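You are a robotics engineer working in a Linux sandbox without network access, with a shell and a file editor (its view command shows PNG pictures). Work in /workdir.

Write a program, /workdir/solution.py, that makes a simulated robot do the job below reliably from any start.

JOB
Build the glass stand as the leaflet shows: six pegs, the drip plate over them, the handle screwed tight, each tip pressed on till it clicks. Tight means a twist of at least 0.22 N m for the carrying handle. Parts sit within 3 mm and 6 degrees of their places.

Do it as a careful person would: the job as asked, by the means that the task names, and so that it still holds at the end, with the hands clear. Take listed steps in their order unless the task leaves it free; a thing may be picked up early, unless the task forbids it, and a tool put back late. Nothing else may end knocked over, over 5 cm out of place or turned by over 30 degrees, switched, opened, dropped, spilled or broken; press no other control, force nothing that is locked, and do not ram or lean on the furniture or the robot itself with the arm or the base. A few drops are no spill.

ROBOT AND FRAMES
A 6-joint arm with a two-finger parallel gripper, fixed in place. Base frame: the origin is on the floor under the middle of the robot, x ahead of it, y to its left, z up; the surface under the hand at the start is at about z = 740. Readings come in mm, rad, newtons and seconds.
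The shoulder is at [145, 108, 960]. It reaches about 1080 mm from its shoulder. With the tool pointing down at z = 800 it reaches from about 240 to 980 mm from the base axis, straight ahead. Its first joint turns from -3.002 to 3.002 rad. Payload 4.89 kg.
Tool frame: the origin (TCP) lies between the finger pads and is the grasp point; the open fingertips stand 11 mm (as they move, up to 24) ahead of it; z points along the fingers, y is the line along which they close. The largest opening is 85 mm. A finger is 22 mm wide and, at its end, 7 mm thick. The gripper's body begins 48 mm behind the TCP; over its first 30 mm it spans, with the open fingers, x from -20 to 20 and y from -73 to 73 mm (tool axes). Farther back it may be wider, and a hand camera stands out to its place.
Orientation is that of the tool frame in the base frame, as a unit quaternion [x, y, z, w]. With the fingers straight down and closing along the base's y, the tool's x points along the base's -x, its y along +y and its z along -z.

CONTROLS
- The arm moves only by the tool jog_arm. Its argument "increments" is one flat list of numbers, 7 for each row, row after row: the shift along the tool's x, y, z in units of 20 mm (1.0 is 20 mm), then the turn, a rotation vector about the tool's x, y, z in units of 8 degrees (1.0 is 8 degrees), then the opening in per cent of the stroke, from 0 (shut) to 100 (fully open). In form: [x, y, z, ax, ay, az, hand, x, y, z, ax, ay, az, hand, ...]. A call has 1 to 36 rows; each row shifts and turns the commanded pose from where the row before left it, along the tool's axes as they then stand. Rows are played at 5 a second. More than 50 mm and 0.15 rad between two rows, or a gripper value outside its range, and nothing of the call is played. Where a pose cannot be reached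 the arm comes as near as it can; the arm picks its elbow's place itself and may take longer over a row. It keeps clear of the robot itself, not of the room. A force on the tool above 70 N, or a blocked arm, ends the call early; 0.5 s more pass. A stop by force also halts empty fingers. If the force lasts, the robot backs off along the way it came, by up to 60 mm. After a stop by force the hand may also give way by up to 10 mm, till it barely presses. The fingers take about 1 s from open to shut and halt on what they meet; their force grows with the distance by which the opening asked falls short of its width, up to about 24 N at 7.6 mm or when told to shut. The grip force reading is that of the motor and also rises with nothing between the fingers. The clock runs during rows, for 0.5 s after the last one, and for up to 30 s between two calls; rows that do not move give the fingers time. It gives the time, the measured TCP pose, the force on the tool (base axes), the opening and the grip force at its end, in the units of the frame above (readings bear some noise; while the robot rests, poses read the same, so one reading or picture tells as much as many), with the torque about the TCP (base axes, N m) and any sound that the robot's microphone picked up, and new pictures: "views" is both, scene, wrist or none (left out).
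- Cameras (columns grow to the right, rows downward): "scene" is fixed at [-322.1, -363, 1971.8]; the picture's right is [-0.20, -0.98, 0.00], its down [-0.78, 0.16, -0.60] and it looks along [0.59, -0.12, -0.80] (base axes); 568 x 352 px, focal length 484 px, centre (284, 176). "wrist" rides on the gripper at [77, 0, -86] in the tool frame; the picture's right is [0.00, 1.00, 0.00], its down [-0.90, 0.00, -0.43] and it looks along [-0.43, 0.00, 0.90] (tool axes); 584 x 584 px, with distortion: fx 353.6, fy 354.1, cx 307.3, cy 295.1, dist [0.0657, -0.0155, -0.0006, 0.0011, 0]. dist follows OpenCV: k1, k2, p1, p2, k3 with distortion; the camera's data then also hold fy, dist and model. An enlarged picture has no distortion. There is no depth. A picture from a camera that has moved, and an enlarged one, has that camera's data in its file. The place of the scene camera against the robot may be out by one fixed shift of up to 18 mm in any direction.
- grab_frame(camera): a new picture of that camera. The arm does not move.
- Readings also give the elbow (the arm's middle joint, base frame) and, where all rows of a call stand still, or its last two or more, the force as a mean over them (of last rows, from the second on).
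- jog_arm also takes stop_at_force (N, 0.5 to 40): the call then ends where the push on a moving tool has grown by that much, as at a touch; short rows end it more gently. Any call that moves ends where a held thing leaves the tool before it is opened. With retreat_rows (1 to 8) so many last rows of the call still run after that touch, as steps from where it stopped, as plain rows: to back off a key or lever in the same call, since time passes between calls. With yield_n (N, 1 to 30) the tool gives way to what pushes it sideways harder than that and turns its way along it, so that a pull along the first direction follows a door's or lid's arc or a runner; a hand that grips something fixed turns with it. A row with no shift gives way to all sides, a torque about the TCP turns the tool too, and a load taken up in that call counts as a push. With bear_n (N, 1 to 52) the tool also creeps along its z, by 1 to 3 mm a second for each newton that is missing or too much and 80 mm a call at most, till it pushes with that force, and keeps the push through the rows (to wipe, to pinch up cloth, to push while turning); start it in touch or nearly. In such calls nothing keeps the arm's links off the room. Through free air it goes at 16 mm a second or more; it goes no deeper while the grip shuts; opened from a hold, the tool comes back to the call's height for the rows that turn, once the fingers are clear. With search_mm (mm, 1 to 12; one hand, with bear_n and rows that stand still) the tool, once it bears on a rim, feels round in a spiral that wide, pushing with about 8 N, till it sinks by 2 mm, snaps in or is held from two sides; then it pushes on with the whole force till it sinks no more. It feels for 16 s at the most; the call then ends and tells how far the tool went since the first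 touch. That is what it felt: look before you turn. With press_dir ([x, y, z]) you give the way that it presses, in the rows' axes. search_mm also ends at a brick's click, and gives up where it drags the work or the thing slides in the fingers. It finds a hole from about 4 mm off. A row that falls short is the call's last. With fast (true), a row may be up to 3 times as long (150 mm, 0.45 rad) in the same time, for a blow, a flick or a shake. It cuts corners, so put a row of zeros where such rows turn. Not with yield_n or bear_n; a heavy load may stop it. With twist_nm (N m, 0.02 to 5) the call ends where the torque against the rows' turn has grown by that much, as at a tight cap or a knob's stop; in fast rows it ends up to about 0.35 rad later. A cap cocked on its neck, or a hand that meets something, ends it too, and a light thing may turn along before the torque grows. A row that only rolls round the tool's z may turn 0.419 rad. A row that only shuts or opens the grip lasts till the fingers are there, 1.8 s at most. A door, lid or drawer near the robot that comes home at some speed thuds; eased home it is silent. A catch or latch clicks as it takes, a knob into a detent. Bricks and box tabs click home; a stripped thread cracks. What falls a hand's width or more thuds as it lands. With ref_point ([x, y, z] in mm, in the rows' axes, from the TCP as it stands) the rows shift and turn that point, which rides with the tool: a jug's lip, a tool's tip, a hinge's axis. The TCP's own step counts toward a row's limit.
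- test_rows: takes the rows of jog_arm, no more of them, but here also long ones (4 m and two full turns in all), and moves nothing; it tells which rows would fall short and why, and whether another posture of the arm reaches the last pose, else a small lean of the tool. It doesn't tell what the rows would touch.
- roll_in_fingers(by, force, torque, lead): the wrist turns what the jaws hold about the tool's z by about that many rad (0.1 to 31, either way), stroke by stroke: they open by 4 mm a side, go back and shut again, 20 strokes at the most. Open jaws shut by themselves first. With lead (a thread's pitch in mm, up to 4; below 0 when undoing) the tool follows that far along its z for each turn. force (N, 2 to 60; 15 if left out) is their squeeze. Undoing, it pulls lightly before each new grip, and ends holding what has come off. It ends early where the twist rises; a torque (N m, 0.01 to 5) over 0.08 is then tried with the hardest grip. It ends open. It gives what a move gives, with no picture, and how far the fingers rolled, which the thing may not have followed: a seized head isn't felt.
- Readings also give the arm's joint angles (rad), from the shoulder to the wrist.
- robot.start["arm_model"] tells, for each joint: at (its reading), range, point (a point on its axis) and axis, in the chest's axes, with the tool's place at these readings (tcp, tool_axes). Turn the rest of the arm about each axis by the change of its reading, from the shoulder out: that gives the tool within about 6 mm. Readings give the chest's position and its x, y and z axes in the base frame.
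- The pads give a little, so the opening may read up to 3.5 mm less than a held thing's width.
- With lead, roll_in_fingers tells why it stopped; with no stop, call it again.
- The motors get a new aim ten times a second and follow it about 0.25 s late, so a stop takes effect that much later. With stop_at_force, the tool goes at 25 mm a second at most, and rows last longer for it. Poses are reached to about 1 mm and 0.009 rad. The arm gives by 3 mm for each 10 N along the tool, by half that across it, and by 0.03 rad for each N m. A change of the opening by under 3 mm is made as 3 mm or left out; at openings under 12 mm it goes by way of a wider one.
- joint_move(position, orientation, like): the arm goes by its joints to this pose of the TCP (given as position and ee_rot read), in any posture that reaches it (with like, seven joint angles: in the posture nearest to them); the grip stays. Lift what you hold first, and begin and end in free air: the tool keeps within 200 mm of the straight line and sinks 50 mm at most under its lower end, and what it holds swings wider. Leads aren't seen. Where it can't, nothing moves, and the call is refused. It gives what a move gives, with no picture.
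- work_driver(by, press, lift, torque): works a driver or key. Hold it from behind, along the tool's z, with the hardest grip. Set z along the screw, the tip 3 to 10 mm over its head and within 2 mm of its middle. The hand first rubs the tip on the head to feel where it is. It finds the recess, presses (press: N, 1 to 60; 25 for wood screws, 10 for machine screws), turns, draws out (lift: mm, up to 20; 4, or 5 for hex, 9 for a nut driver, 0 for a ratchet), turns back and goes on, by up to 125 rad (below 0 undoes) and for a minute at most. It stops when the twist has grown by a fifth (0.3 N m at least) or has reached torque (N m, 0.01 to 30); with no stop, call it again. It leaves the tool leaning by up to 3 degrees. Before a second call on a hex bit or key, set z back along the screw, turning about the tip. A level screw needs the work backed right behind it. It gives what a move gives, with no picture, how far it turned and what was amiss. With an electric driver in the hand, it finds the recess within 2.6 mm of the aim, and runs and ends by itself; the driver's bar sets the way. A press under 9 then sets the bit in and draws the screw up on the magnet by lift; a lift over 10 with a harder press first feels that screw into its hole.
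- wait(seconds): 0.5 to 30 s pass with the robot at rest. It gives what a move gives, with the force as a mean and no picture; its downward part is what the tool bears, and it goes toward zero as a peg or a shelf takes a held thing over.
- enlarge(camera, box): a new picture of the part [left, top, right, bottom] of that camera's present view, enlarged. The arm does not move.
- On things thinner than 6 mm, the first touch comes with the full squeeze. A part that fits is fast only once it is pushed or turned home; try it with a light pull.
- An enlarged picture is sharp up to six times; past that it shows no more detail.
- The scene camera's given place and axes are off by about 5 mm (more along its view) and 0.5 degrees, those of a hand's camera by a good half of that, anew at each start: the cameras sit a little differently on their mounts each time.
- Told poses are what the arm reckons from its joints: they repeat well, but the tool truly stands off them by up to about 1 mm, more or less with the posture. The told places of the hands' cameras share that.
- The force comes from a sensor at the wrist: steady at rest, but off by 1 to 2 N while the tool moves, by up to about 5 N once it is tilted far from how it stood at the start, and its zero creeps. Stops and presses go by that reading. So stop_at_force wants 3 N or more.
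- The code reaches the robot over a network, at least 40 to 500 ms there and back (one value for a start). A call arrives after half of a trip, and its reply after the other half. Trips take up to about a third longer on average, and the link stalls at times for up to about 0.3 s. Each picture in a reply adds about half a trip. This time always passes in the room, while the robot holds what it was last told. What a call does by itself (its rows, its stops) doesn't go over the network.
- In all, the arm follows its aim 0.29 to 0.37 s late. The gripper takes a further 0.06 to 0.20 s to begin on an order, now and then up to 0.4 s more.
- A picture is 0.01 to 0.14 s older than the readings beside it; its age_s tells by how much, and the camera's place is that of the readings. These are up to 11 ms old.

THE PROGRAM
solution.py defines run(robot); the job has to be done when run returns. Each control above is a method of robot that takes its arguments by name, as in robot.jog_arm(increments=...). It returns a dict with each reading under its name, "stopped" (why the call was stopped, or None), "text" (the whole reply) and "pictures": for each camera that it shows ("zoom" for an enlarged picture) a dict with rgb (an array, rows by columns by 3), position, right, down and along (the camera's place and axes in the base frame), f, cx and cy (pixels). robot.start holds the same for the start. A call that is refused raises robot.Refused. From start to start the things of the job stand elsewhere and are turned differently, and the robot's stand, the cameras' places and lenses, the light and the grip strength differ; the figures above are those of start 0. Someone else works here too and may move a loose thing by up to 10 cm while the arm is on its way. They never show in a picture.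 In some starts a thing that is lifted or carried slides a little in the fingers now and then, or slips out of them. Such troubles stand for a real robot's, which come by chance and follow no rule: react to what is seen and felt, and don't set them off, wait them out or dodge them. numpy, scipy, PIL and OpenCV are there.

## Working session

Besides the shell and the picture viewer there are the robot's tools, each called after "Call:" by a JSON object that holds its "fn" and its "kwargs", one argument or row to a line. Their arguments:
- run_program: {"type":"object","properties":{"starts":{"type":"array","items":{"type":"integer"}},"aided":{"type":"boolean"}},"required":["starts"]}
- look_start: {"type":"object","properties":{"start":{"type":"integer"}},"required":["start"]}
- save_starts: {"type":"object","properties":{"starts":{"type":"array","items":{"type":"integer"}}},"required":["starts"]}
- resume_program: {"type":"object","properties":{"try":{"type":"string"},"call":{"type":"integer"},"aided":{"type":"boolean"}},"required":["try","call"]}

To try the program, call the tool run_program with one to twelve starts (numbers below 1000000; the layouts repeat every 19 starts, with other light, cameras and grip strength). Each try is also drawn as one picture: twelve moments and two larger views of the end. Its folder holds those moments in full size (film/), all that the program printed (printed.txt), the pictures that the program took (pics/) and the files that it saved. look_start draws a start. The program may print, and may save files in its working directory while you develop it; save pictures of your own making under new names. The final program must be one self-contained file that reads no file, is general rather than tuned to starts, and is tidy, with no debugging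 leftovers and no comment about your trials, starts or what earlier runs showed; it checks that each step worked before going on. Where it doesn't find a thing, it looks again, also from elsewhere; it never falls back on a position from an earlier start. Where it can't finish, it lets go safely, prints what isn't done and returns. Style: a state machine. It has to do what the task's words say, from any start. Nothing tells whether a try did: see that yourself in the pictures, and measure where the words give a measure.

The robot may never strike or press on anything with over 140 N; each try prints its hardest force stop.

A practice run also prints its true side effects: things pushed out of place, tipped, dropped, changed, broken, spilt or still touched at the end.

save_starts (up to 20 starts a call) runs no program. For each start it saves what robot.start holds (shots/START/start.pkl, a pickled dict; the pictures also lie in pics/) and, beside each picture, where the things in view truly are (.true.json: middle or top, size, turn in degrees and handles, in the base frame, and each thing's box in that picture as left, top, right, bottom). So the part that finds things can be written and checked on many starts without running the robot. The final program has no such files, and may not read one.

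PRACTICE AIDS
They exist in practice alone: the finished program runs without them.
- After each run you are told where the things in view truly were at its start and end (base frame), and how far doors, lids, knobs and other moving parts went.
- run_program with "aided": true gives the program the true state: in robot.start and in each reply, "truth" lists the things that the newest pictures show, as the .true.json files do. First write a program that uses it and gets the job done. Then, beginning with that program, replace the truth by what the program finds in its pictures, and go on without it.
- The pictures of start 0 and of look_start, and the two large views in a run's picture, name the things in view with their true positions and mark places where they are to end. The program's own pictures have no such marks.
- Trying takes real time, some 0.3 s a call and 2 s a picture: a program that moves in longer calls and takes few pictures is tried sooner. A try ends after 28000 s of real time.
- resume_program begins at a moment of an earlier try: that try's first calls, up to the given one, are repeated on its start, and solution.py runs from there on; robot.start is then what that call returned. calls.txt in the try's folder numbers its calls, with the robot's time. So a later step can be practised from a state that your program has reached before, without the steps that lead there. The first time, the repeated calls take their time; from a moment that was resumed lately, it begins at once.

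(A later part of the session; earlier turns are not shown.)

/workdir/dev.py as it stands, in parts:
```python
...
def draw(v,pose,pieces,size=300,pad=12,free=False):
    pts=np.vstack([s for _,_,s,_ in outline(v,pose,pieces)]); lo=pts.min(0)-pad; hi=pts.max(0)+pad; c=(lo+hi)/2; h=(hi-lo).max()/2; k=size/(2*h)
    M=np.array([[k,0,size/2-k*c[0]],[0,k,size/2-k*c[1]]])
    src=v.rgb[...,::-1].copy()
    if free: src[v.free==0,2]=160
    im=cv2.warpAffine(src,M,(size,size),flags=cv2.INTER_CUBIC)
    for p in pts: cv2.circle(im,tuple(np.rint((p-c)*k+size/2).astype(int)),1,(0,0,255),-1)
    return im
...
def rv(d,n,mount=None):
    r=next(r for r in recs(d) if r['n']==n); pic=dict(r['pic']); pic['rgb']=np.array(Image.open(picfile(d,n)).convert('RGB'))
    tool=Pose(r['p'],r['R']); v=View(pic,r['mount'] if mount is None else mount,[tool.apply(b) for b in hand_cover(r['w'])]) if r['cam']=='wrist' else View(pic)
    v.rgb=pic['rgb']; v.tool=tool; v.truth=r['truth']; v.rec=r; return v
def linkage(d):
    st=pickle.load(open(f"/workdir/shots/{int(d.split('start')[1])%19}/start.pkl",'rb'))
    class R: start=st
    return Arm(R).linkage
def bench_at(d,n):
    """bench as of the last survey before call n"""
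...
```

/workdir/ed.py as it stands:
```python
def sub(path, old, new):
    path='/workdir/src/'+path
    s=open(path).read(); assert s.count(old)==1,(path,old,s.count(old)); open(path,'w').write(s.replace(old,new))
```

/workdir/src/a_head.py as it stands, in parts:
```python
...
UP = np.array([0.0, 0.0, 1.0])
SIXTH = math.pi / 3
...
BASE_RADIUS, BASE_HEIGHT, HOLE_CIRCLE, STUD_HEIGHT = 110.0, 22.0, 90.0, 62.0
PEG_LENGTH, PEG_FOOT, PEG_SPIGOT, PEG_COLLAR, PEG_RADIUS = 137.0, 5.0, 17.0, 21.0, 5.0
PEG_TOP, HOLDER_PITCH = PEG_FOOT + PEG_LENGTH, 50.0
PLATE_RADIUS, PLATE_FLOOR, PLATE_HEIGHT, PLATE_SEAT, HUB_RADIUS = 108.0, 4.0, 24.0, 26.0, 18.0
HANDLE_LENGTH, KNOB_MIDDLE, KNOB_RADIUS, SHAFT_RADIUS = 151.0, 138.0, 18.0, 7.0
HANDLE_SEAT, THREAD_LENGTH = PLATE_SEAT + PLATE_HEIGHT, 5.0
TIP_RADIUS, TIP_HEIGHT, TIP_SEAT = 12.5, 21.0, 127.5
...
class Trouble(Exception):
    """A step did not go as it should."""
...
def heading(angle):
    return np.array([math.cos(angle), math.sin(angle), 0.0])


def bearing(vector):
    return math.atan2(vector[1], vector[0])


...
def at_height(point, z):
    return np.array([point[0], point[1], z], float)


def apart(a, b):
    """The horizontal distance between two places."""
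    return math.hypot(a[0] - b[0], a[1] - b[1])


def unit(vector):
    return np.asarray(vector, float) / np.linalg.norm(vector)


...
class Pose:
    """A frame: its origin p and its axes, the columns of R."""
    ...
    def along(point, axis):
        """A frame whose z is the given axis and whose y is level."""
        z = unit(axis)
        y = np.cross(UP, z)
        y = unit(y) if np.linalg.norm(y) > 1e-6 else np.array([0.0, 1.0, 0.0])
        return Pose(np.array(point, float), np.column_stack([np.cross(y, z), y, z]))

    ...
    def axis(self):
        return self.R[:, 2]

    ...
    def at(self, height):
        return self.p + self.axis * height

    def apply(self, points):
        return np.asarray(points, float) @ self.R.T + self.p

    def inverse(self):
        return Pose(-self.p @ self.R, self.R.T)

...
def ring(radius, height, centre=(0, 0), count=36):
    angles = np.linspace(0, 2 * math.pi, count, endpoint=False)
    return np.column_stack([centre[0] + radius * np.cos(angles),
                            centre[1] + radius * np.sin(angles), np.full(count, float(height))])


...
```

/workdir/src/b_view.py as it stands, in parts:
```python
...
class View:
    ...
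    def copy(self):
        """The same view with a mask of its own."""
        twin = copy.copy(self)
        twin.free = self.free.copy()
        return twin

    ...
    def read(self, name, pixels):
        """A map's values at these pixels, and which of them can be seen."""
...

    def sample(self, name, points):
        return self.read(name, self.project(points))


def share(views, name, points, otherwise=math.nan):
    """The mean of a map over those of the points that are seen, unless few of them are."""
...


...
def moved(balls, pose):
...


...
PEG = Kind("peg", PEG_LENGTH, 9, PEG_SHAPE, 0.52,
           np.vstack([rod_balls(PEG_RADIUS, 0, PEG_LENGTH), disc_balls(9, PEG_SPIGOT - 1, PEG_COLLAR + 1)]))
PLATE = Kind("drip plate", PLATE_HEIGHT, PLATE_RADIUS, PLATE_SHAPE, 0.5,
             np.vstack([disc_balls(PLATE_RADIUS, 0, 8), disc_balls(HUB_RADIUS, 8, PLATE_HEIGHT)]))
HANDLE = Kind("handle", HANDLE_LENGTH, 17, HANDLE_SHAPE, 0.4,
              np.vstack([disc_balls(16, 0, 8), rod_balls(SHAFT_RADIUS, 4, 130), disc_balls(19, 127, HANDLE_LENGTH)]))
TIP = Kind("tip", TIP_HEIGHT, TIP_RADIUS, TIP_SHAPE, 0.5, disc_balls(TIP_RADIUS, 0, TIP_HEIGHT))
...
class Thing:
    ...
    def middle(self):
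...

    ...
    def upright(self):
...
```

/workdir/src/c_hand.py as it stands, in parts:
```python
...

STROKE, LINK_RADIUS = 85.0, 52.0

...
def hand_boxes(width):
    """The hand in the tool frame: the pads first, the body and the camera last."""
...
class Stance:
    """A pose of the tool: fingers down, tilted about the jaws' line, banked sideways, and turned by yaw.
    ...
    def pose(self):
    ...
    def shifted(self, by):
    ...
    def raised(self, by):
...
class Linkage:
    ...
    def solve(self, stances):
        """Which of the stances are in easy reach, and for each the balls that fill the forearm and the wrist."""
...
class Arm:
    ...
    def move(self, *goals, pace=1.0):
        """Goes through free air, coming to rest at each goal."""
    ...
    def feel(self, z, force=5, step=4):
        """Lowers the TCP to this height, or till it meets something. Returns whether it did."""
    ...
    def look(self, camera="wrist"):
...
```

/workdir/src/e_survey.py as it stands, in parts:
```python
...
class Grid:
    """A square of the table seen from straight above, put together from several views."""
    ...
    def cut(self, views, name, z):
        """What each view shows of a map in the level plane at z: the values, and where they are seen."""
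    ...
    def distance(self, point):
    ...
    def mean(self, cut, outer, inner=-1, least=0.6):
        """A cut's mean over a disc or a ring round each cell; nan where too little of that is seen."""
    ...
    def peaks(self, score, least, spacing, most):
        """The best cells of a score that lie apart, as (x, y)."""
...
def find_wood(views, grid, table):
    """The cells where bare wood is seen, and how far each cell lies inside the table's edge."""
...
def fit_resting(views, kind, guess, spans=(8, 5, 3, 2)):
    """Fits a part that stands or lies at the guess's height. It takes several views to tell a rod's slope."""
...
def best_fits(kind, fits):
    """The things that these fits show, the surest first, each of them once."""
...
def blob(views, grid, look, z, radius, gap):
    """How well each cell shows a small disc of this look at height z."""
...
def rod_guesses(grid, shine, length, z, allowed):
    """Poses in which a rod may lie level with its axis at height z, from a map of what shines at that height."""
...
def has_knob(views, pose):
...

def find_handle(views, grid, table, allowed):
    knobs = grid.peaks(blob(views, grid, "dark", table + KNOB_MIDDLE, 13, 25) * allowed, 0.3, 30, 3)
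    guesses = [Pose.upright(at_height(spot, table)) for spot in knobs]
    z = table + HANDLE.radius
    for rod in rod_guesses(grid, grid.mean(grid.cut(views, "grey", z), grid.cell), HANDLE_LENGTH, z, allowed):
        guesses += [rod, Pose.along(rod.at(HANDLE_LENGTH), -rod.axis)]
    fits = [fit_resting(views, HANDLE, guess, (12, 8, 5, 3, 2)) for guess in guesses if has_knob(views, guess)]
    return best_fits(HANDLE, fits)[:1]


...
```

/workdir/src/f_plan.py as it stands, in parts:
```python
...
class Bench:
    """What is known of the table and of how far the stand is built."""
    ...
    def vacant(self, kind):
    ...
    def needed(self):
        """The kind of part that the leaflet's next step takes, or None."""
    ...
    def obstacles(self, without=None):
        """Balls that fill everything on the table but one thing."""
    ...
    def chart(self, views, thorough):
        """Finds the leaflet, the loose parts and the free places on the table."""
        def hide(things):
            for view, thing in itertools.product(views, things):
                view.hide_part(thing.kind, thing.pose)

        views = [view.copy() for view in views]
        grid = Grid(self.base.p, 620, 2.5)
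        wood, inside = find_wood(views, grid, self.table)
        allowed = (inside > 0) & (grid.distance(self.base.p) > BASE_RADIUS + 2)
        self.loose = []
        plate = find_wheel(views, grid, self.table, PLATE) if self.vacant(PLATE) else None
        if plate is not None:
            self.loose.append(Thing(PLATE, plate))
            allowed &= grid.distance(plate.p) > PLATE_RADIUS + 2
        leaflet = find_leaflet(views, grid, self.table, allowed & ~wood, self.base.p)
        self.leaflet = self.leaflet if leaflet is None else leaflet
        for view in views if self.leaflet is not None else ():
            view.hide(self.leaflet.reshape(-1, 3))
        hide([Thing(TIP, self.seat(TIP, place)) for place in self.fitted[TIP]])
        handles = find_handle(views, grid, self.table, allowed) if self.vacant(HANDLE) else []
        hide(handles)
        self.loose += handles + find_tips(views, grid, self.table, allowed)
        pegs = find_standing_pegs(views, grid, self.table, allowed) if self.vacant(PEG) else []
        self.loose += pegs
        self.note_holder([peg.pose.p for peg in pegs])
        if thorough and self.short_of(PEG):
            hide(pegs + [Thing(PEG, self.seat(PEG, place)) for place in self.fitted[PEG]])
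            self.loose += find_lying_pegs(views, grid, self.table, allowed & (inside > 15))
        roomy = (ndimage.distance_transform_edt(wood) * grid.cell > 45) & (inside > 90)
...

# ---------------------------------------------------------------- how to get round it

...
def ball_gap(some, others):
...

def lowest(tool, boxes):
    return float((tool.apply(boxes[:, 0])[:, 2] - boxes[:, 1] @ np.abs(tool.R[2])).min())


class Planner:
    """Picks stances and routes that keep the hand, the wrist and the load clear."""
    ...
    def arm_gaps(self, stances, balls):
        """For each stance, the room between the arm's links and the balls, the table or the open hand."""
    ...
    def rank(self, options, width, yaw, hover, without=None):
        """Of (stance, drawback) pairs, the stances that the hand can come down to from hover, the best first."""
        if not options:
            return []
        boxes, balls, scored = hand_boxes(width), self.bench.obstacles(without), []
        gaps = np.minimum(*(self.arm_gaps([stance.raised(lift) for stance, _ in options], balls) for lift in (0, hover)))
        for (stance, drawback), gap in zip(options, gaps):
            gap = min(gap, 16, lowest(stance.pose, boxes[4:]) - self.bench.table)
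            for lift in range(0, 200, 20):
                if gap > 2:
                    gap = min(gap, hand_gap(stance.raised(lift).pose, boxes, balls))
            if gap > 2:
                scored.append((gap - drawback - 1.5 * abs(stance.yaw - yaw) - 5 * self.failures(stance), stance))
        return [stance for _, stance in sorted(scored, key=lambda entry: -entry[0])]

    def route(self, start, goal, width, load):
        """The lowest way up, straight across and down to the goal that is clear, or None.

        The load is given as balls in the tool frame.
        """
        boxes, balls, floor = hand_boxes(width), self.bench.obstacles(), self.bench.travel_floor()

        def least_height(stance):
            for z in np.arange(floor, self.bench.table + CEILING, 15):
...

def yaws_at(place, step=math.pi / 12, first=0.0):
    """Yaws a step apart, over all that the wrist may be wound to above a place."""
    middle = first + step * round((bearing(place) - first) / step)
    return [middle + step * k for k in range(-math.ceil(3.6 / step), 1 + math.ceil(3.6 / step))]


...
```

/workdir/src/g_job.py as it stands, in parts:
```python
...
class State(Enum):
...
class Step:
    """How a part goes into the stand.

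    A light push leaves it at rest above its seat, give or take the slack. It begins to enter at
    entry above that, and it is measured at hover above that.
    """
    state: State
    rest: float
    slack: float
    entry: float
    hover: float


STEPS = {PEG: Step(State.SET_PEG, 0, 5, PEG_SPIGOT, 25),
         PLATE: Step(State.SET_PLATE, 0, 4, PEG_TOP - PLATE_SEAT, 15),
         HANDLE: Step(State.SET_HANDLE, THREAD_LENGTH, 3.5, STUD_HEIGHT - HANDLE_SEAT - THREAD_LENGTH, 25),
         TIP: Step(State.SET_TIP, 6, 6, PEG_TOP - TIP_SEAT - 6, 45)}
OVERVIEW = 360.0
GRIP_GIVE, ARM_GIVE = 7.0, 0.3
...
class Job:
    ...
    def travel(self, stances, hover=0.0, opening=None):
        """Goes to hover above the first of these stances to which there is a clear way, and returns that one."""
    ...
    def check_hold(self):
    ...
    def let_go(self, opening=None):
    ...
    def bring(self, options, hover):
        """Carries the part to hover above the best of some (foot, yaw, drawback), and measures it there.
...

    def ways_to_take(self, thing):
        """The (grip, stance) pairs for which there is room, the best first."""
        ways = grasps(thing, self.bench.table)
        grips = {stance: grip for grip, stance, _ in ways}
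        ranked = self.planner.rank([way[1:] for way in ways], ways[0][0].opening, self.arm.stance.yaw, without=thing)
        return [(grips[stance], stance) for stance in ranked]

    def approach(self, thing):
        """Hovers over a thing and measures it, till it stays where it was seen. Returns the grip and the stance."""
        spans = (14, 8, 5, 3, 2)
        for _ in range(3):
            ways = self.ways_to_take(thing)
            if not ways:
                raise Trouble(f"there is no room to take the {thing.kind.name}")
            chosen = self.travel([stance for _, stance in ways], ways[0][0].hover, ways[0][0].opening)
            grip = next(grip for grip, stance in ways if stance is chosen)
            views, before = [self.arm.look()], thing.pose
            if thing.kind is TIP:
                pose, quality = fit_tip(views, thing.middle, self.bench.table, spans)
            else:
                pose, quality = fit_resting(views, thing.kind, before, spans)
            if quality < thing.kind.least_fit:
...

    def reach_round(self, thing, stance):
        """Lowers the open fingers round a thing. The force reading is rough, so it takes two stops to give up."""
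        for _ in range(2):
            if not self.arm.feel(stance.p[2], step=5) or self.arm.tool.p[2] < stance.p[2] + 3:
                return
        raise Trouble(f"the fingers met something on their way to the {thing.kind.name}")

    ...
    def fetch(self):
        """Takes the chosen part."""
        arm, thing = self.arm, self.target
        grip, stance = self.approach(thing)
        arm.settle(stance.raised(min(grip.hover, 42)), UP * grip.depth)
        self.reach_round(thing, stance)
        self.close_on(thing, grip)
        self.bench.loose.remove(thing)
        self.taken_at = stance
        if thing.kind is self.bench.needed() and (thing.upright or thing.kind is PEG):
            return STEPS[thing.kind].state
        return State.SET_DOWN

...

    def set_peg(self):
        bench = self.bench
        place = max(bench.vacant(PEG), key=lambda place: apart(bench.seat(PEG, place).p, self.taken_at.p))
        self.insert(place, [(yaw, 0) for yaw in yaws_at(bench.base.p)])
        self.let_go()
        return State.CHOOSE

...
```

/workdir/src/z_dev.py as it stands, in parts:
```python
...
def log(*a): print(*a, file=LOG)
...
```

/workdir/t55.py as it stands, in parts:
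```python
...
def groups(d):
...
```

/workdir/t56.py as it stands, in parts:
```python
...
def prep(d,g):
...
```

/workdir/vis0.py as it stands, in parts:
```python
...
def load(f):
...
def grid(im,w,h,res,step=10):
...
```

```bash
cd /workdir && python3 - <<'P'
from ed import sub
sub('e_survey.py','''def find_handle(views, grid, table, allowed):
    knobs = grid.peaks(blob(views, grid, "dark", table + KNOB_MIDDLE, 13, 25) * allowed, 0.3, 30, 3)
    guesses = [Pose.upright(at_height(spot, table)) for spot in knobs]
    z = table + HANDLE.radius
    for rod in rod_guesses(grid, grid.mean(grid.cut(views, "grey", z), grid.cell), HANDLE_LENGTH, z, allowed):
        guesses += [rod, Pose.along(rod.at(HANDLE_LENGTH), -rod.axis)]
    fits = [fit_resting(views, HANDLE, guess, (12, 8, 5, 3, 2)) for guess in guesses if has_knob(views, guess)]
    return best_fits(HANDLE, fits)[:1]
''','''def shaft_score(views, pose):
    """How much a lying handle's shaft stands out from what is on either side of it, next to the knob."""
    def strip(*offsets):
        return share(views, "grey", pose.apply([(0, y, z) for y in offsets for z in range(60, 118, 5)]), otherwise=0)

    return strip(-4, 0, 4) - max(strip(-14), strip(14))


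def find_handles(views, grid, table, allowed):
    """Looks for the black knob, on top of a standing handle or on the table with the shaft going off from it."""
    def knobs(z):
        return [at_height(spot, z) for spot in grid.peaks(blob(views, grid, "black", z, 12, 25) * allowed, 0.3, 30, 4)]

    guesses = [Pose.upright(at_height(knob, table)) for knob in knobs(table + KNOB_MIDDLE)]
    for knob in knobs(table + KNOB_RADIUS):
        guess = max((Pose.along(knob - axis * KNOB_MIDDLE, axis) for axis in ring(1, 0, count=120)),
                    key=lambda pose: shaft_score(views, pose))
        guesses += [guess] if shaft_score(views, guess) > 0.3 else []
    fits = [fit_resting(views, HANDLE, guess, (12, 12, 8, 5, 3, 2)) for guess in guesses]
    return best_fits(HANDLE, [fit for fit in fits if has_knob(views, fit[0])])
''')
P
cat > t57.py <<'P'
from t56 import *
def one(a):
    d,g=a; views,grid,table,allowed,inside=prep(d,g)
    allowed&=grid.distance((0,0))<1100
    H=find_handles(views,grid,table,allowed)
    st=int(d.split('start')[1]); ref=None
    T=[t for v in views for t in v.truth or [] if t['name']=='carrying handle']
    if T: ref=np.array(T[0]['centre'])
    else:
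        txt=open(f'runs/{d}/log.txt').read(); ref=np.array(re.search(r'== fetch[^\n]*handle\[(.*?)\]',txt).group(1).split(),float)
    return f"{d} "+' '.join(f"{np.linalg.norm(t.middle-ref):.0f}/{fit_resting(views,HANDLE,t.pose,(2,))[1]:.2f}/{shaft_score(views,t.pose):.2f}"+(str(t.middle.round()) if np.linalg.norm(t.middle-ref)>20 else '') for t in H)
if __name__=='__main__':
    J=[]
    for d in sorted(glob.glob('runs/017_*')+glob.glob('runs/02[03]_*')):
        d=d[5:]; G=groups(d); J+=[(d,G[0]),(d,G[2])]
    G=groups('024_start154'); J+=[('024_start154',g) for g in G[3:13] if len(g)==4]
    with Pool(2) as p: O=p.map(one,J)
    for a,b in zip(O[::2],O[1::2]+['']): print(a[9:],'|',b[12:])
P
python3 t57.py
```

```text
68 1/0.72/0.88 | 1/0.64/0.88
69 4/0.64/0.90 719/0.40/0.00[828.  -6. 816.] | 3/0.71/0.83 711/0.43/0.00[823. -12. 816.]
70 1/0.91/-0.20 | 1/0.89/0.01
71 2/0.71/0.84 540/0.44/-0.79[1024.  147.  759.] | 2/0.68/0.72
72 2/0.73/0.85 603/0.51/-0.59[1003.   89.  760.] 623/0.40/-0.05[1046.   59.  761.] | 2/0.73/0.84 603/0.47/0.42[1003.   89.  760.]
73 2/0.76/0.82 | 2/0.72/0.82
74 1/0.72/0.82 | 1/0.78/0.80
83 1/0.73/0.83 | 1/0.74/0.82
114 0/0.83/0.88 |  0/0.79/0.76 520/0.43/-0.68[1013.   14.  760.]
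115 1/0.73/0.92 |  1/0.71/0.90
116 1/0.75/0.91 653/0.45/-0.26[998.  88. 760.] |  1/0.74/0.89 656/0.47/-0.34[1001.   90.  759.]
117 1/0.74/0.87 554/0.44/-0.78[1048.   52.  760.] |  0/0.66/0.83
118 1/0.79/0.83 666/0.42/-0.04[863.  -5. 815.] |  1/0.80/0.82 666/0.41/0.00[862.  -5. 815.]
119 0/0.71/0.86 766/0.45/0.02[1012.  101.  763.] |  1/0.73/0.81 767/0.52/0.04[1013.  101.  763.]
120 4/0.61/0.87 |  1/0.72/0.84
121 3/0.60/0.73 |  0/0.74/0.79
122 1/0.71/0.91 |  1/0.72/0.89 691/0.55/-0.83[975. 129. 760.] 669/0.71/0.00[ 640. -820.  761.]
123 7/0.50/0.58 |  8/0.52/0.50
124 1/0.74/0.91 |  0/0.71/0.91
125 1/0.67/0.88 |  1/0.68/0.89
126 1/0.69/0.79 922/0.37/0.68[1019.   84.  758.] |  1/0.73/0.77
127 1/0.81/-0.33 |  1/0.74/0.07
128 1/0.75/0.86 579/0.41/-0.01[931. 249. 754.] |  0/0.75/0.75
129 1/0.71/0.86 |  1/0.71/0.87
130 1/0.72/0.86 |  0/0.73/0.84
131 0/0.80/0.78 |  0/0.76/0.74
132 1/0.86/0.91 |  1/0.72/0.89
141 1/0.72/0.88 |  1/0.72/0.85 706/0.50/0.08[1009.   98.  760.]
154 3/0.73/0.87 |  2/0.69/0.89 481/0.35/0.00[865. -40. 815.]
154 6/0.74/0.98 |  2/0.72/0.89
154 7/0.71/0.99 |  3/0.78/0.90
154 2/0.69/0.89 |  2/0.75/0.89
154 6/0.74/0.99 |  4/0.72/0.85
```

```bash
cd /workdir && cat > t58.py <<'P'
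from t56 import *
d='020_start123'; views,grid,table,allowed,inside=prep(d,groups(d)[0])
H=find_handles(views,grid,table,allowed); p=H[0].pose; print(p.p,p.axis,H[0].middle)
ims=[draw(v,p,HANDLE.shape,330) for v in views if v.sample('grey',H[0].middle[None])[1].all()]
p2,q=fit_resting(views,HANDLE,p,(12,8,5,3,2)); print(p2.at(75.5),p2.axis,q)
cv2.imwrite('v1.png',np.hstack(ims))
P
python3 t58.py
```

```text
[ 293.83 -305.37  767.33] [ 0.91  0.4  -0.07] [ 362.71 -274.87  762.34]
[ 362.68 -274.88  762.33] [ 0.91  0.4  -0.06] 0.5172413793103449
```

View /workdir/v1.png

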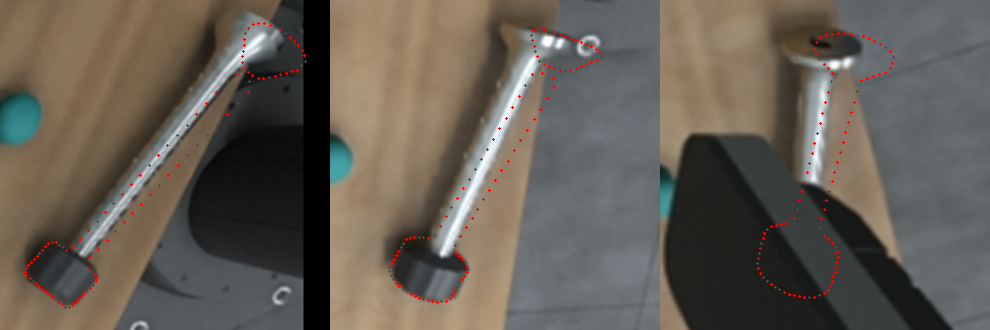

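```bash
cd /workdir && python3 - <<'P'
from ed import sub
sub('e_survey.py','''    for knob in knobs(table + KNOB_RADIUS):
        guess = max((Pose.along(knob - axis * KNOB_MIDDLE, axis) for axis in ring(1, 0, count=120)),
                    key=lambda pose: shaft_score(views, pose))
        guesses += [guess] if shaft_score(views, guess) > 0.3 else []
    fits = [fit_resting(views, HANDLE, guess, (12, 12, 8, 5, 3, 2)) for guess in guesses]
    return best_fits(HANDLE, [fit for fit in fits if has_knob(views, fit[0])])
''','''    guesses += [max((Pose.along(knob - axis * KNOB_MIDDLE, axis) for axis in ring(1, 0, count=120)),
                    key=lambda pose: shaft_score(views, pose)) for knob in knobs(table + KNOB_RADIUS)]
    fits = [fit_resting(views, HANDLE, guess, spans) for guess in guesses for spans in ((5, 4, 3, 2), (12, 8, 5, 3, 2))]
    return best_fits(HANDLE, [(pose, quality) for pose, quality in fits
                              if has_knob(views, pose) and (pose.lean < 0.5 or shaft_score(views, pose) > 0.4)])
''')
sub('b_view.py','HANDLE_SHAPE, 0.4,','HANDLE_SHAPE, 0.45,')
sub('f_plan.py','''        handles = find_handle(views, grid, self.table, allowed) if self.vacant(HANDLE) else []
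''','''        handles = find_handles(views, grid, self.table, allowed) if self.vacant(HANDLE) else []
        handles = sorted(handles, key=self.misses)[:1]
''')
sub('f_plan.py','''        allowed = (inside > 0) & (grid.distance(self.base.p) > BASE_RADIUS + 2)
''','''        allowed = (inside > 0) & (grid.distance(self.base.p) > BASE_RADIUS + 2) & (grid.distance((0, 0)) < REACH)
''')
sub('c_hand.py','STROKE, LINK_RADIUS = 85.0, 52.0','STROKE, LINK_RADIUS, REACH = 85.0, 52.0, 1120.0')
P
python3 t57.py | awk '{printf "%s%s", $0, (NR%2?"   ":"\n")}'
```

```text
68 1/0.71/0.88 | 1/0.64/0.88   69 4/0.64/0.90 712/0.46/0.00[823. -12. 816.] | 3/0.73/0.83
70 1/0.91/-0.20 | 1/0.89/0.01   71 2/0.71/0.84 | 2/0.67/0.72
72 2/0.73/0.86 | 2/0.74/0.84 602/0.44/0.42[1001.   89.  760.]   73 2/0.77/0.83 | 2/0.72/0.82
74 1/0.72/0.82 | 1/0.78/0.80   83 1/0.73/0.83 | 1/0.74/0.82
114 0/0.83/0.88 |  0/0.79/0.76   115 1/0.73/0.92 |  1/0.71/0.90
116 1/0.75/0.91 |  1/0.74/0.89   117 1/0.74/0.87 |  0/0.66/0.83
118 1/0.79/0.83 |  1/0.80/0.82   119 0/0.71/0.86 |  1/0.73/0.81
120 4/0.60/0.87 |  2/0.70/0.87   121 2/0.69/0.76 |  3/0.60/0.73
122 1/0.71/0.91 |  1/0.72/0.89   123 3/0.76/0.94 |  4/0.78/0.92
124 1/0.74/0.91 |  0/0.71/0.91   125 1/0.68/0.88 |  1/0.68/0.89
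126 1/0.69/0.79 893/0.44/0.55[985.  81. 759.] |  1/0.73/0.77   127 1/0.81/-0.33 |  1/0.74/0.07
128 0/0.75/0.84 |  0/0.75/0.75   129 1/0.71/0.85 |  1/0.71/0.87
130 1/0.72/0.86 |  0/0.74/0.84   131 0/0.81/0.78 |  0/0.76/0.74
132 1/0.86/0.91 |  1/0.72/0.89   141 1/0.72/0.88 |  1/0.72/0.85
154 3/0.73/0.87 |  2/0.69/0.89   154 3/0.73/0.98 |  2/0.72/0.89
154 7/0.71/0.99 |  3/0.78/0.89   154 2/0.69/0.89 |  2/0.75/0.89
154 10/0.64/0.82 |  4/0.71/0.86   
```

```bash
cd /workdir && python3 - <<'P'
from ed import sub
import re
s=open('src/f_plan.py').read()
i=s.index('def yaws_at('); head, tail = s[:i], s[i:]
j=head.index('# ---------------------------------------------------------------- how to get round it')
bench, planner = head[:j], head[j:]
grips='''# ---------------------------------------------------------------- how parts are taken

MOST_TILT = 1.4


def yaws_at(place, step=math.pi / 12, first=0.0):
    """Yaws a step apart, over all that the wrist may be wound to above a place."""
    middle = first + step * round((bearing(place) - first) / step)
    return [middle + step * k for k in range(-math.ceil(3.6 / step), 1 + math.ceil(3.6 / step))]


def lowest(tool, boxes):
    return float((tool.apply(boxes[:, 0])[:, 2] - boxes[:, 1] @ np.abs(tool.R[2])).min())


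@dataclass(frozen=True)
class Grip:
    """How a part is taken: where on its axis, how deep on the pads, with what widths, and from how high up."""
    height: float
    depth: float
    width: float
    opening: float
    hover: float

    def stance(self, pose, floor, yaw, tilt=0.0, bank=0.0):
        """The stance for this grip, drawn back as far as the fingertips need to stay above the floor."""
        stance = Stance(pose.at(self.height), yaw, tilt, bank)
        stance = stance.shifted(-self.depth * stance.pose.axis)
        sunk = floor + 2.5 - min(lowest(stance.pose, hand_boxes(width)[:2]) for width in (self.width, self.opening))
        return stance.shifted(max(0.0, sunk) * (UP - math.tan(bank) * heading(yaw + math.pi / 2)))

    def can_stand(self, tilt):
        """Whether the hand clears the table once it has turned a lying part, taken at this tilt, upright."""
        tool = Stance(UP * self.height, 0, tilt - math.copysign(math.pi / 2, tilt)).pose
        return lowest(Pose(tool.at(-self.depth), tool.R), hand_boxes(self.opening)[4:]) > 8


UPRIGHT_GRIPS = {PEG: Grip(123, 0, 10, 28, 45), PLATE: Grip(15, 15, 36, 60, 130),
                 HANDLE: Grip(KNOB_MIDDLE, 7, 36, 60, 55), TIP: Grip(9, 18, 25, 44, 50)}
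UPRIGHT_TILTS = {PEG: (0,), PLATE: (0, 0.45, -0.45), HANDLE: (0, 0.45, -0.45), TIP: (0, 0.2, -0.2, 0.4, -0.4)}
SIDE_GRIPS = {PEG: [Grip(height, 18, 10, 30, 110) for height in (85, 98, 72, 110)],
              HANDLE: [Grip(height, 14, 14, 34, 110) for height in (85, 72, 98, 110, 60)],
              TIP: [Grip(9, 19, 25, 44, 60)]}


def grasps(thing, table):
    """The ways to take a thing, as (grip, stance, drawback).

    A lying part is taken at a slant, so that it can be stood up; failing that, from straight above.
    """
    kind, pose, grip = thing.kind, thing.pose, UPRIGHT_GRIPS[thing.kind]
    if thing.upright:
        floor = pose.p[2] + (PLATE_FLOOR if kind is PLATE else 0)
        yaws = yaws_at(pose.p, SIXTH, pose.yaw + SIXTH / 2) if kind is PLATE else yaws_at(pose.p)
        return [(grip, grip.stance(pose, floor, yaw, tilt), 40 * abs(tilt))
                for tilt in UPRIGHT_TILTS[kind] for yaw in yaws]
    ways, banks = [], (0, 0.3, -0.3) if kind is HANDLE else (0,)
    for (order, grip), side, slant, bank in itertools.product(enumerate(SIDE_GRIPS[kind]), (1, -1),
                                                              (0.52, 0.35, 0.7, 0), banks):
        if not slant or grip.can_stand(side * slant):
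            drawback = order + (10 * abs(slant - 0.55) if slant else 30) + 4 * (side < 0) + 30 * abs(bank)
            ways += [(grip, grip.stance(pose, table, yaw, side * slant, bank), drawback)
                     for yaw in yaws_at(pose.p, 2 * math.pi, bearing(side * pose.axis))]
    return ways


def upright_tilt(hold):
    """How far the hand must tilt to hold a part upright."""
    return math.atan2(hold.axis[0], -hold.axis[2])


def placing(hold, foot, yaw):
    """The stance that has a held part's foot at a place: the part upright or, where that can't be done, level."""
    tilt = upright_tilt(hold)
    if abs(tilt) > MOST_TILT:
        tilt -= math.copysign(math.pi / 2, tilt)
    return Stance(foot - Stance(UP, yaw, tilt).pose.R @ hold.p, yaw, tilt)


'''
planner=planner.replace('''def lowest(tool, boxes):
    return float((tool.apply(boxes[:, 0])[:, 2] - boxes[:, 1] @ np.abs(tool.R[2])).min())


''','')
planner=planner.replace('''        gaps = np.minimum(*(self.arm_gaps([stance.raised(lift) for stance, _ in options], balls) for lift in (0, hover)))
        for (stance, drawback), gap in zip(options, gaps):
''','''        below, above = (self.arm_gaps([stance.raised(lift) for stance, _ in options], balls) for lift in (0, hover))
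        for (stance, drawback), gap in zip(options, np.minimum(below, above)):
''')
planner=planner.replace('''    def route(self, start''','''    def ways_to_take(self, thing, yaw):
        """The (grip, stance) pairs for which there is room, the best first."""
        ways = grasps(thing, self.bench.table)
        grips, some = {stance: grip for grip, stance, _ in ways}, ways[0][0]
        ranked = self.rank([way[1:] for way in ways], some.opening, yaw, some.hover, without=thing)
        return [(grips[stance], stance) for stance in ranked]

    def places_to_leave(self, thing, hold, away):
        """Where a held part can be put, at least so far away, to be taken again with ease: (foot, yaw, drawback)."""
        bench, kind, level = self.bench, thing.kind, abs(upright_tilt(hold)) > MOST_TILT
        room = 60 + kind.length / 2 if level else max(70, kind.radius + 12)
        shadows, grip = bench.obstacles() * [1, 1, 0, 1], UPRIGHT_GRIPS[kind]
        spots = [at_height(spot, bench.table + level * kind.radius) for spot in bench.free_spots
                 if np.linalg.norm(spot) > 480 and apart(spot, thing.middle) > away
                 and ball_gap(np.array([[*spot, 0, 0]]), shadows) > room]
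        if not spots:
            return []
        above = [Stance(spot + UP * (grip.height + grip.hover) + 30 * heading(bearing(spot)), bearing(spot))
                 for spot in spots]
        spots = sorted(itertools.compress(spots, self.linkage.solve(above)[0]), key=lambda s: apart(s, thing.middle))
        places = []
        for spot in spots[::max(1, min(3, len(spots) // 20))][:24]:
            for yaw in yaws_at(spot, math.pi / 6):
                tool = placing(hold, spot, yaw).pose
                inward = -tool.axis @ heading(bearing(spot))
                if inward < 0.1 and np.linalg.norm(tool.at(-250)[:2]) > 400:
                    foot = spot - at_height(tool.R @ hold.axis, 0) * kind.length / 2
                    places.append((foot, yaw, apart(spot, thing.middle) / 60 + 3 * inward))
        return places

    def route(self, start''')
open('src/f_plan.py','w').write(bench+grips+planner.rstrip('\n')+'\n')
sub('f_plan.py','''            allowed &= grid.distance(plate.p) > PLATE_RADIUS + 2
''','''            allowed &= grid.distance(plate.p) > PLATE_RADIUS + 2
            wood |= grid.distance(plate.p) < PLATE_RADIUS + 12
''')

s=open('src/g_job.py').read()
a=s.index('    def ways_to_take(self, thing):'); b=s.index('    def reach_round(')
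s=s[:a]+'''    def ways_to_take(self, thing):
        return self.planner.ways_to_take(thing, self.arm.stance.yaw)

    def approach(self, thing):
        """Hovers over a thing and measures it, till it stays where it was seen. Returns the grip and the stance."""
        for _ in range(3):
            ways, before = self.ways_to_take(thing), thing.pose
            if not ways:
                raise Trouble(f"there is no room to take the {thing.kind.name}")
            chosen = self.travel([stance for _, stance in ways], ways[0][0].hover, ways[0][0].opening)
            grip = next(grip for grip, stance in ways if stance is chosen)
            pose, quality = fit_resting([self.arm.look()], thing.kind, before, (14, 8, 5, 3, 2))
            if quality < thing.kind.least_fit:
                raise Trouble(f"the {thing.kind.name} is no longer where it was seen")
            thing.pose = pose
            if apart(pose.at(grip.height), before.at(grip.height)) < 4 and pose.axis @ before.axis > 0.97:
                return grip, min((stance for other, stance, _ in grasps(thing, self.bench.table) if other == grip),
                                 key=lambda stance: np.abs(stance.angles - chosen.angles).sum())
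        raise Trouble(f"the views of the {thing.kind.name} do not agree")

'''+s[b:]
a=s.index('        if thing.kind is self.bench.needed() and (thing.upright'); b=s.index('    def set_peg(self):')
s=s[:a]+'''        if thing.kind is self.bench.needed() and abs(upright_tilt(self.hold)) < STEPS[thing.kind].tilt:
            return STEPS[thing.kind].state
        return State.SET_DOWN

    def set_down(self):
        """Leaves the part at a free place: out of the way, or where it can be taken as its step needs."""
        arm, bench, kind = self.arm, self.bench, self.held.kind
        away = 0 if kind is bench.needed() else 200
        foot, yaw, _ = self.bring(self.planner.places_to_leave(self.held, self.hold, away), 45)
        stance = placing(self.hold, foot, yaw)
        arm.move(stance.raised(12), pace=0.5)
        if not arm.feel(stance.p[2] - 10, force=4, step=2) or arm.tool.p[2] > stance.p[2] + 8:
            raise Trouble(f"the {kind.name} did not come down on the table")
        self.check_hold()
        left = stance.pose @ self.hold
        bench.loose.append(Thing(kind, Pose.upright(foot, left.yaw) if left.lean < 0.5 else Pose.along(foot, left.axis)))
        self.let_go(max(self.grip.opening, UPRIGHT_GRIPS[kind].opening))
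        return State.CHOOSE

'''+s[b:]
open('src/g_job.py','w').write(s)
sub('g_job.py','''    entry above that, and it is measured at hover above that.
    """
    state: State
    rest: float
    slack: float
    entry: float
    hover: float


STEPS = {PEG: Step(State.SET_PEG, 0, 5, PEG_SPIGOT, 25),
         PLATE: Step(State.SET_PLATE, 0, 4, PEG_TOP - PLATE_SEAT, 15),
         HANDLE: Step(State.SET_HANDLE, THREAD_LENGTH, 3.5, STUD_HEIGHT - HANDLE_SEAT - THREAD_LENGTH, 25),
         TIP: Step(State.SET_TIP, 6, 6, PEG_TOP - TIP_SEAT - 6, 45)}
''','''    entry above that, and it is measured at hover above that. The hand may tilt by so much.
    """
    state: State
    rest: float
    slack: float
    entry: float
    hover: float
    tilt: float


STEPS = {PEG: Step(State.SET_PEG, 0, 5, PEG_SPIGOT, 25, MOST_TILT),
         PLATE: Step(State.SET_PLATE, 0, 4, PEG_TOP - PLATE_SEAT, 15, 0.2),
         HANDLE: Step(State.SET_HANDLE, THREAD_LENGTH, 3.5, STUD_HEIGHT - HANDLE_SEAT - THREAD_LENGTH, 25, 0.2),
         TIP: Step(State.SET_TIP, 6, 6, PEG_TOP - TIP_SEAT - 6, 45, 0.6)}
''')
P
cat > mc.py <<'P'
# Monte Carlo: move a thing by up to 100 mm and see whether the planner has a way
from t55 import *
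from multiprocessing import Pool
RUN={**{s%19:f'020_start{s}' for s in range(114,124)},**{s%19:f'023_start{s}' for s in list(range(124,133))+[141]}}
def setup(lay):
    f=f'/tmp/mc_{lay}.pkl'; d=RUN[lay]
    if not os.path.exists(f):
        G=groups(d); b=bench_at(d,G[0][-1]); vs=[rv(d,n) for n in G[0]]; grid=Grid(b.base.p,620,2.5); wood,inside=find_wood(vs,grid,b.table)
        pickle.dump(dict(table=b.table,base=(b.base.p,b.base.R),leaflet=b.leaflet,holder=b.holder,free=b.free_spots,loose=[(t.kind.name,t.pose.p,t.pose.R) for t in b.loose],x=grid.x,y=grid.y,inside=inside),open(f,'wb'))
    D=pickle.load(open(f,'rb')); b=Bench(); b.table=D['table']; b.base=Pose(*D['base']); b.leaflet=D['leaflet']; b.holder=D['holder']; b.free_spots=D['free']
    K={k.name:k for k in STEPS}; b.loose=[Thing(K[n],Pose(p,R)) for n,p,R in D['loose']]
    return b,linkage(d),lambda p: D['inside'].ravel()[np.argmin((D['x']-p[0])**2+(D['y']-p[1])**2)]
def go(P,start,stances,hover,width,load):
    for s in stances[:12]:
        if P.route(start,s.raised(hover),width,load): return s
def take(P,b,thing,start,depth=0):
    ways=P.ways_to_take(thing,start.yaw)
    if not ways: return 'NOROOM'
    s=go(P,start,[w[1] for w in ways],ways[0][0].hover,ways[0][0].opening,np.zeros((0,4)))
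    if s is None: return 'NOWAY'
    grip=next(g for g,x in ways if x is s); hold=s.pose.inverse()@thing.pose; k=thing.kind
    if k is not PLATE:
        ax=unit(hold.axis*[1,0,1]); hold=Pose(hold.at(grip.height)*[1,0,1]-ax*grip.height,np.column_stack([np.cross([0,1,0],ax),[0,1,0],ax]))
    if abs(upright_tilt(hold))<STEPS[k].tilt: return 'ok'
    if depth>2: return 'LOOP'
    b.loose.remove(thing); opts=P.places_to_leave(thing,hold,0)
    if not opts: return 'NOSPOT'
    R=P.rank([(placing(hold,f,y),dr) for f,y,dr in opts],grip.opening,s.yaw,45)
    t=go(P,s,R,45,grip.opening,moved(k.balls,hold))
    if t is None: return f'NOPLACE{len(opts)}/{len(R)}'
    left=t.pose@hold; new=Thing(k,Pose.upright(left.p,left.yaw) if left.lean<.5 else Pose.along(left.p,left.axis)); b.loose.append(new)
    return ('s' if new.upright else 'l')+take(P,b,new,t,depth+1)
def one(a):
    lay,kn,seed=a; rng=np.random.default_rng(seed*100+lay); b,L,inside=setup(lay); order=list(STEPS); lying=kn=='lyingtip'; k={x.name:x for x in STEPS}['tip' if lying else kn]
    for x in order[:order.index(k)]: b.fitted[x]=set(b.vacant(x)); b.loose=[t for t in b.loose if t.kind is not x]
    T=[t for t in b.loose if t.kind is k]; rng.shuffle(T)
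    if k is TIP:
        n=rng.integers(0,6); b.fitted[TIP]=set(range(n))
        for t in T[1:n+1]: b.loose.remove(t)
    t=T[0]; p0=t.pose
    for _ in range(200):
        sh=heading(rng.uniform(0,7))*(rng.uniform(50,100) if seed else 0); t.pose=Pose(p0.p+sh,p0.R)
        if lying: t.pose=Pose.along(t.pose.p+UP*12.5,heading(rng.uniform(0,7)))
        if not seed or inside(t.middle)>min(k.radius,60)+10 and ball_gap(t.balls,b.obstacles(t))>8: break
    P=Planner(L,b); start=Stance(at_height(b.base.p,b.table+360),bearing(b.base.p)+1.57); pos=t.middle.copy()
    near=ball_gap(t.balls,b.obstacles(t))
    return lay,kn,seed,take(P,b,t,start),pos.round(),round(np.hypot(*pos[:2])),round(apart(pos,b.base.p)),round(near)
if __name__=='__main__':
    import collections
    kn=sys.argv[1]; J=[(l,kn,s) for l in range(19) for s in range(int(sys.argv[2]))]
    with Pool(2) as p: p.map(setup_ := None, []) if 0 else None; O=p.map(one,J,chunksize=int(sys.argv[2]))
    print(kn,collections.Counter(re.sub(r'[\d/]','',o[3]) for o in O))
    for o in O:
        if not o[3].endswith('ok'): print(*o)
P
sed -i 's/p.map(setup_ := None, \[\]) if 0 else None; //' mc.py; time python3 mc.py 'drip plate' 8
```

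```text
multiprocessing.pool.RemoteTraceback: 
"""
Traceback (most recent call last):
  File "/workdir/mc.py", line 34, in one
    lay,kn,seed=a; rng=np.random.default_rng(seed*100+lay); b,L,inside=setup(lay); order=list(STEPS); lying=kn=='lyingtip'; k={x.name:x for x in STEPS}['tip' if lying else kn]
                                                                       ~~~~~^^^^^
  File "/workdir/mc.py", line 8, in setup
    G=groups(d); b=bench_at(d,G[0][-1]); vs=[rv(d,n) for n in G[0]]; grid=Grid(b.base.p,620,2.5); wood,inside=find_wood(vs,grid,b.table)
                   ~~~~~~~~^^^^^^^^^^^^
  File "/workdir/dev.py", line 51, in bench_at
    b.base=find_wheel(cal[:1],Grid(p,200,3),b.table,BASE); b.base.p=p
                                                           ^^^^^^^^
AttributeError: 'NoneType' object has no attribute 'p' and no __dict__ for setting new attributes
"""

The above exception was the direct cause of the following exception:

Traceback (most recent call last):
  File "/workdir/mc.py", line 51, in <module>
    with Pool(2) as p: O=p.map(one,J,chunksize=int(sys.argv[2]))
                         ~~~~~^^^^^^^^^^^^^^^^^^^^^^^^^^^^^^^^^^
AttributeError: 'NoneType' object has no attribute 'p' and no __dict__ for setting new attributes

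real	0m39.564s
user	1m10.894s
sys	0m4.175s
```

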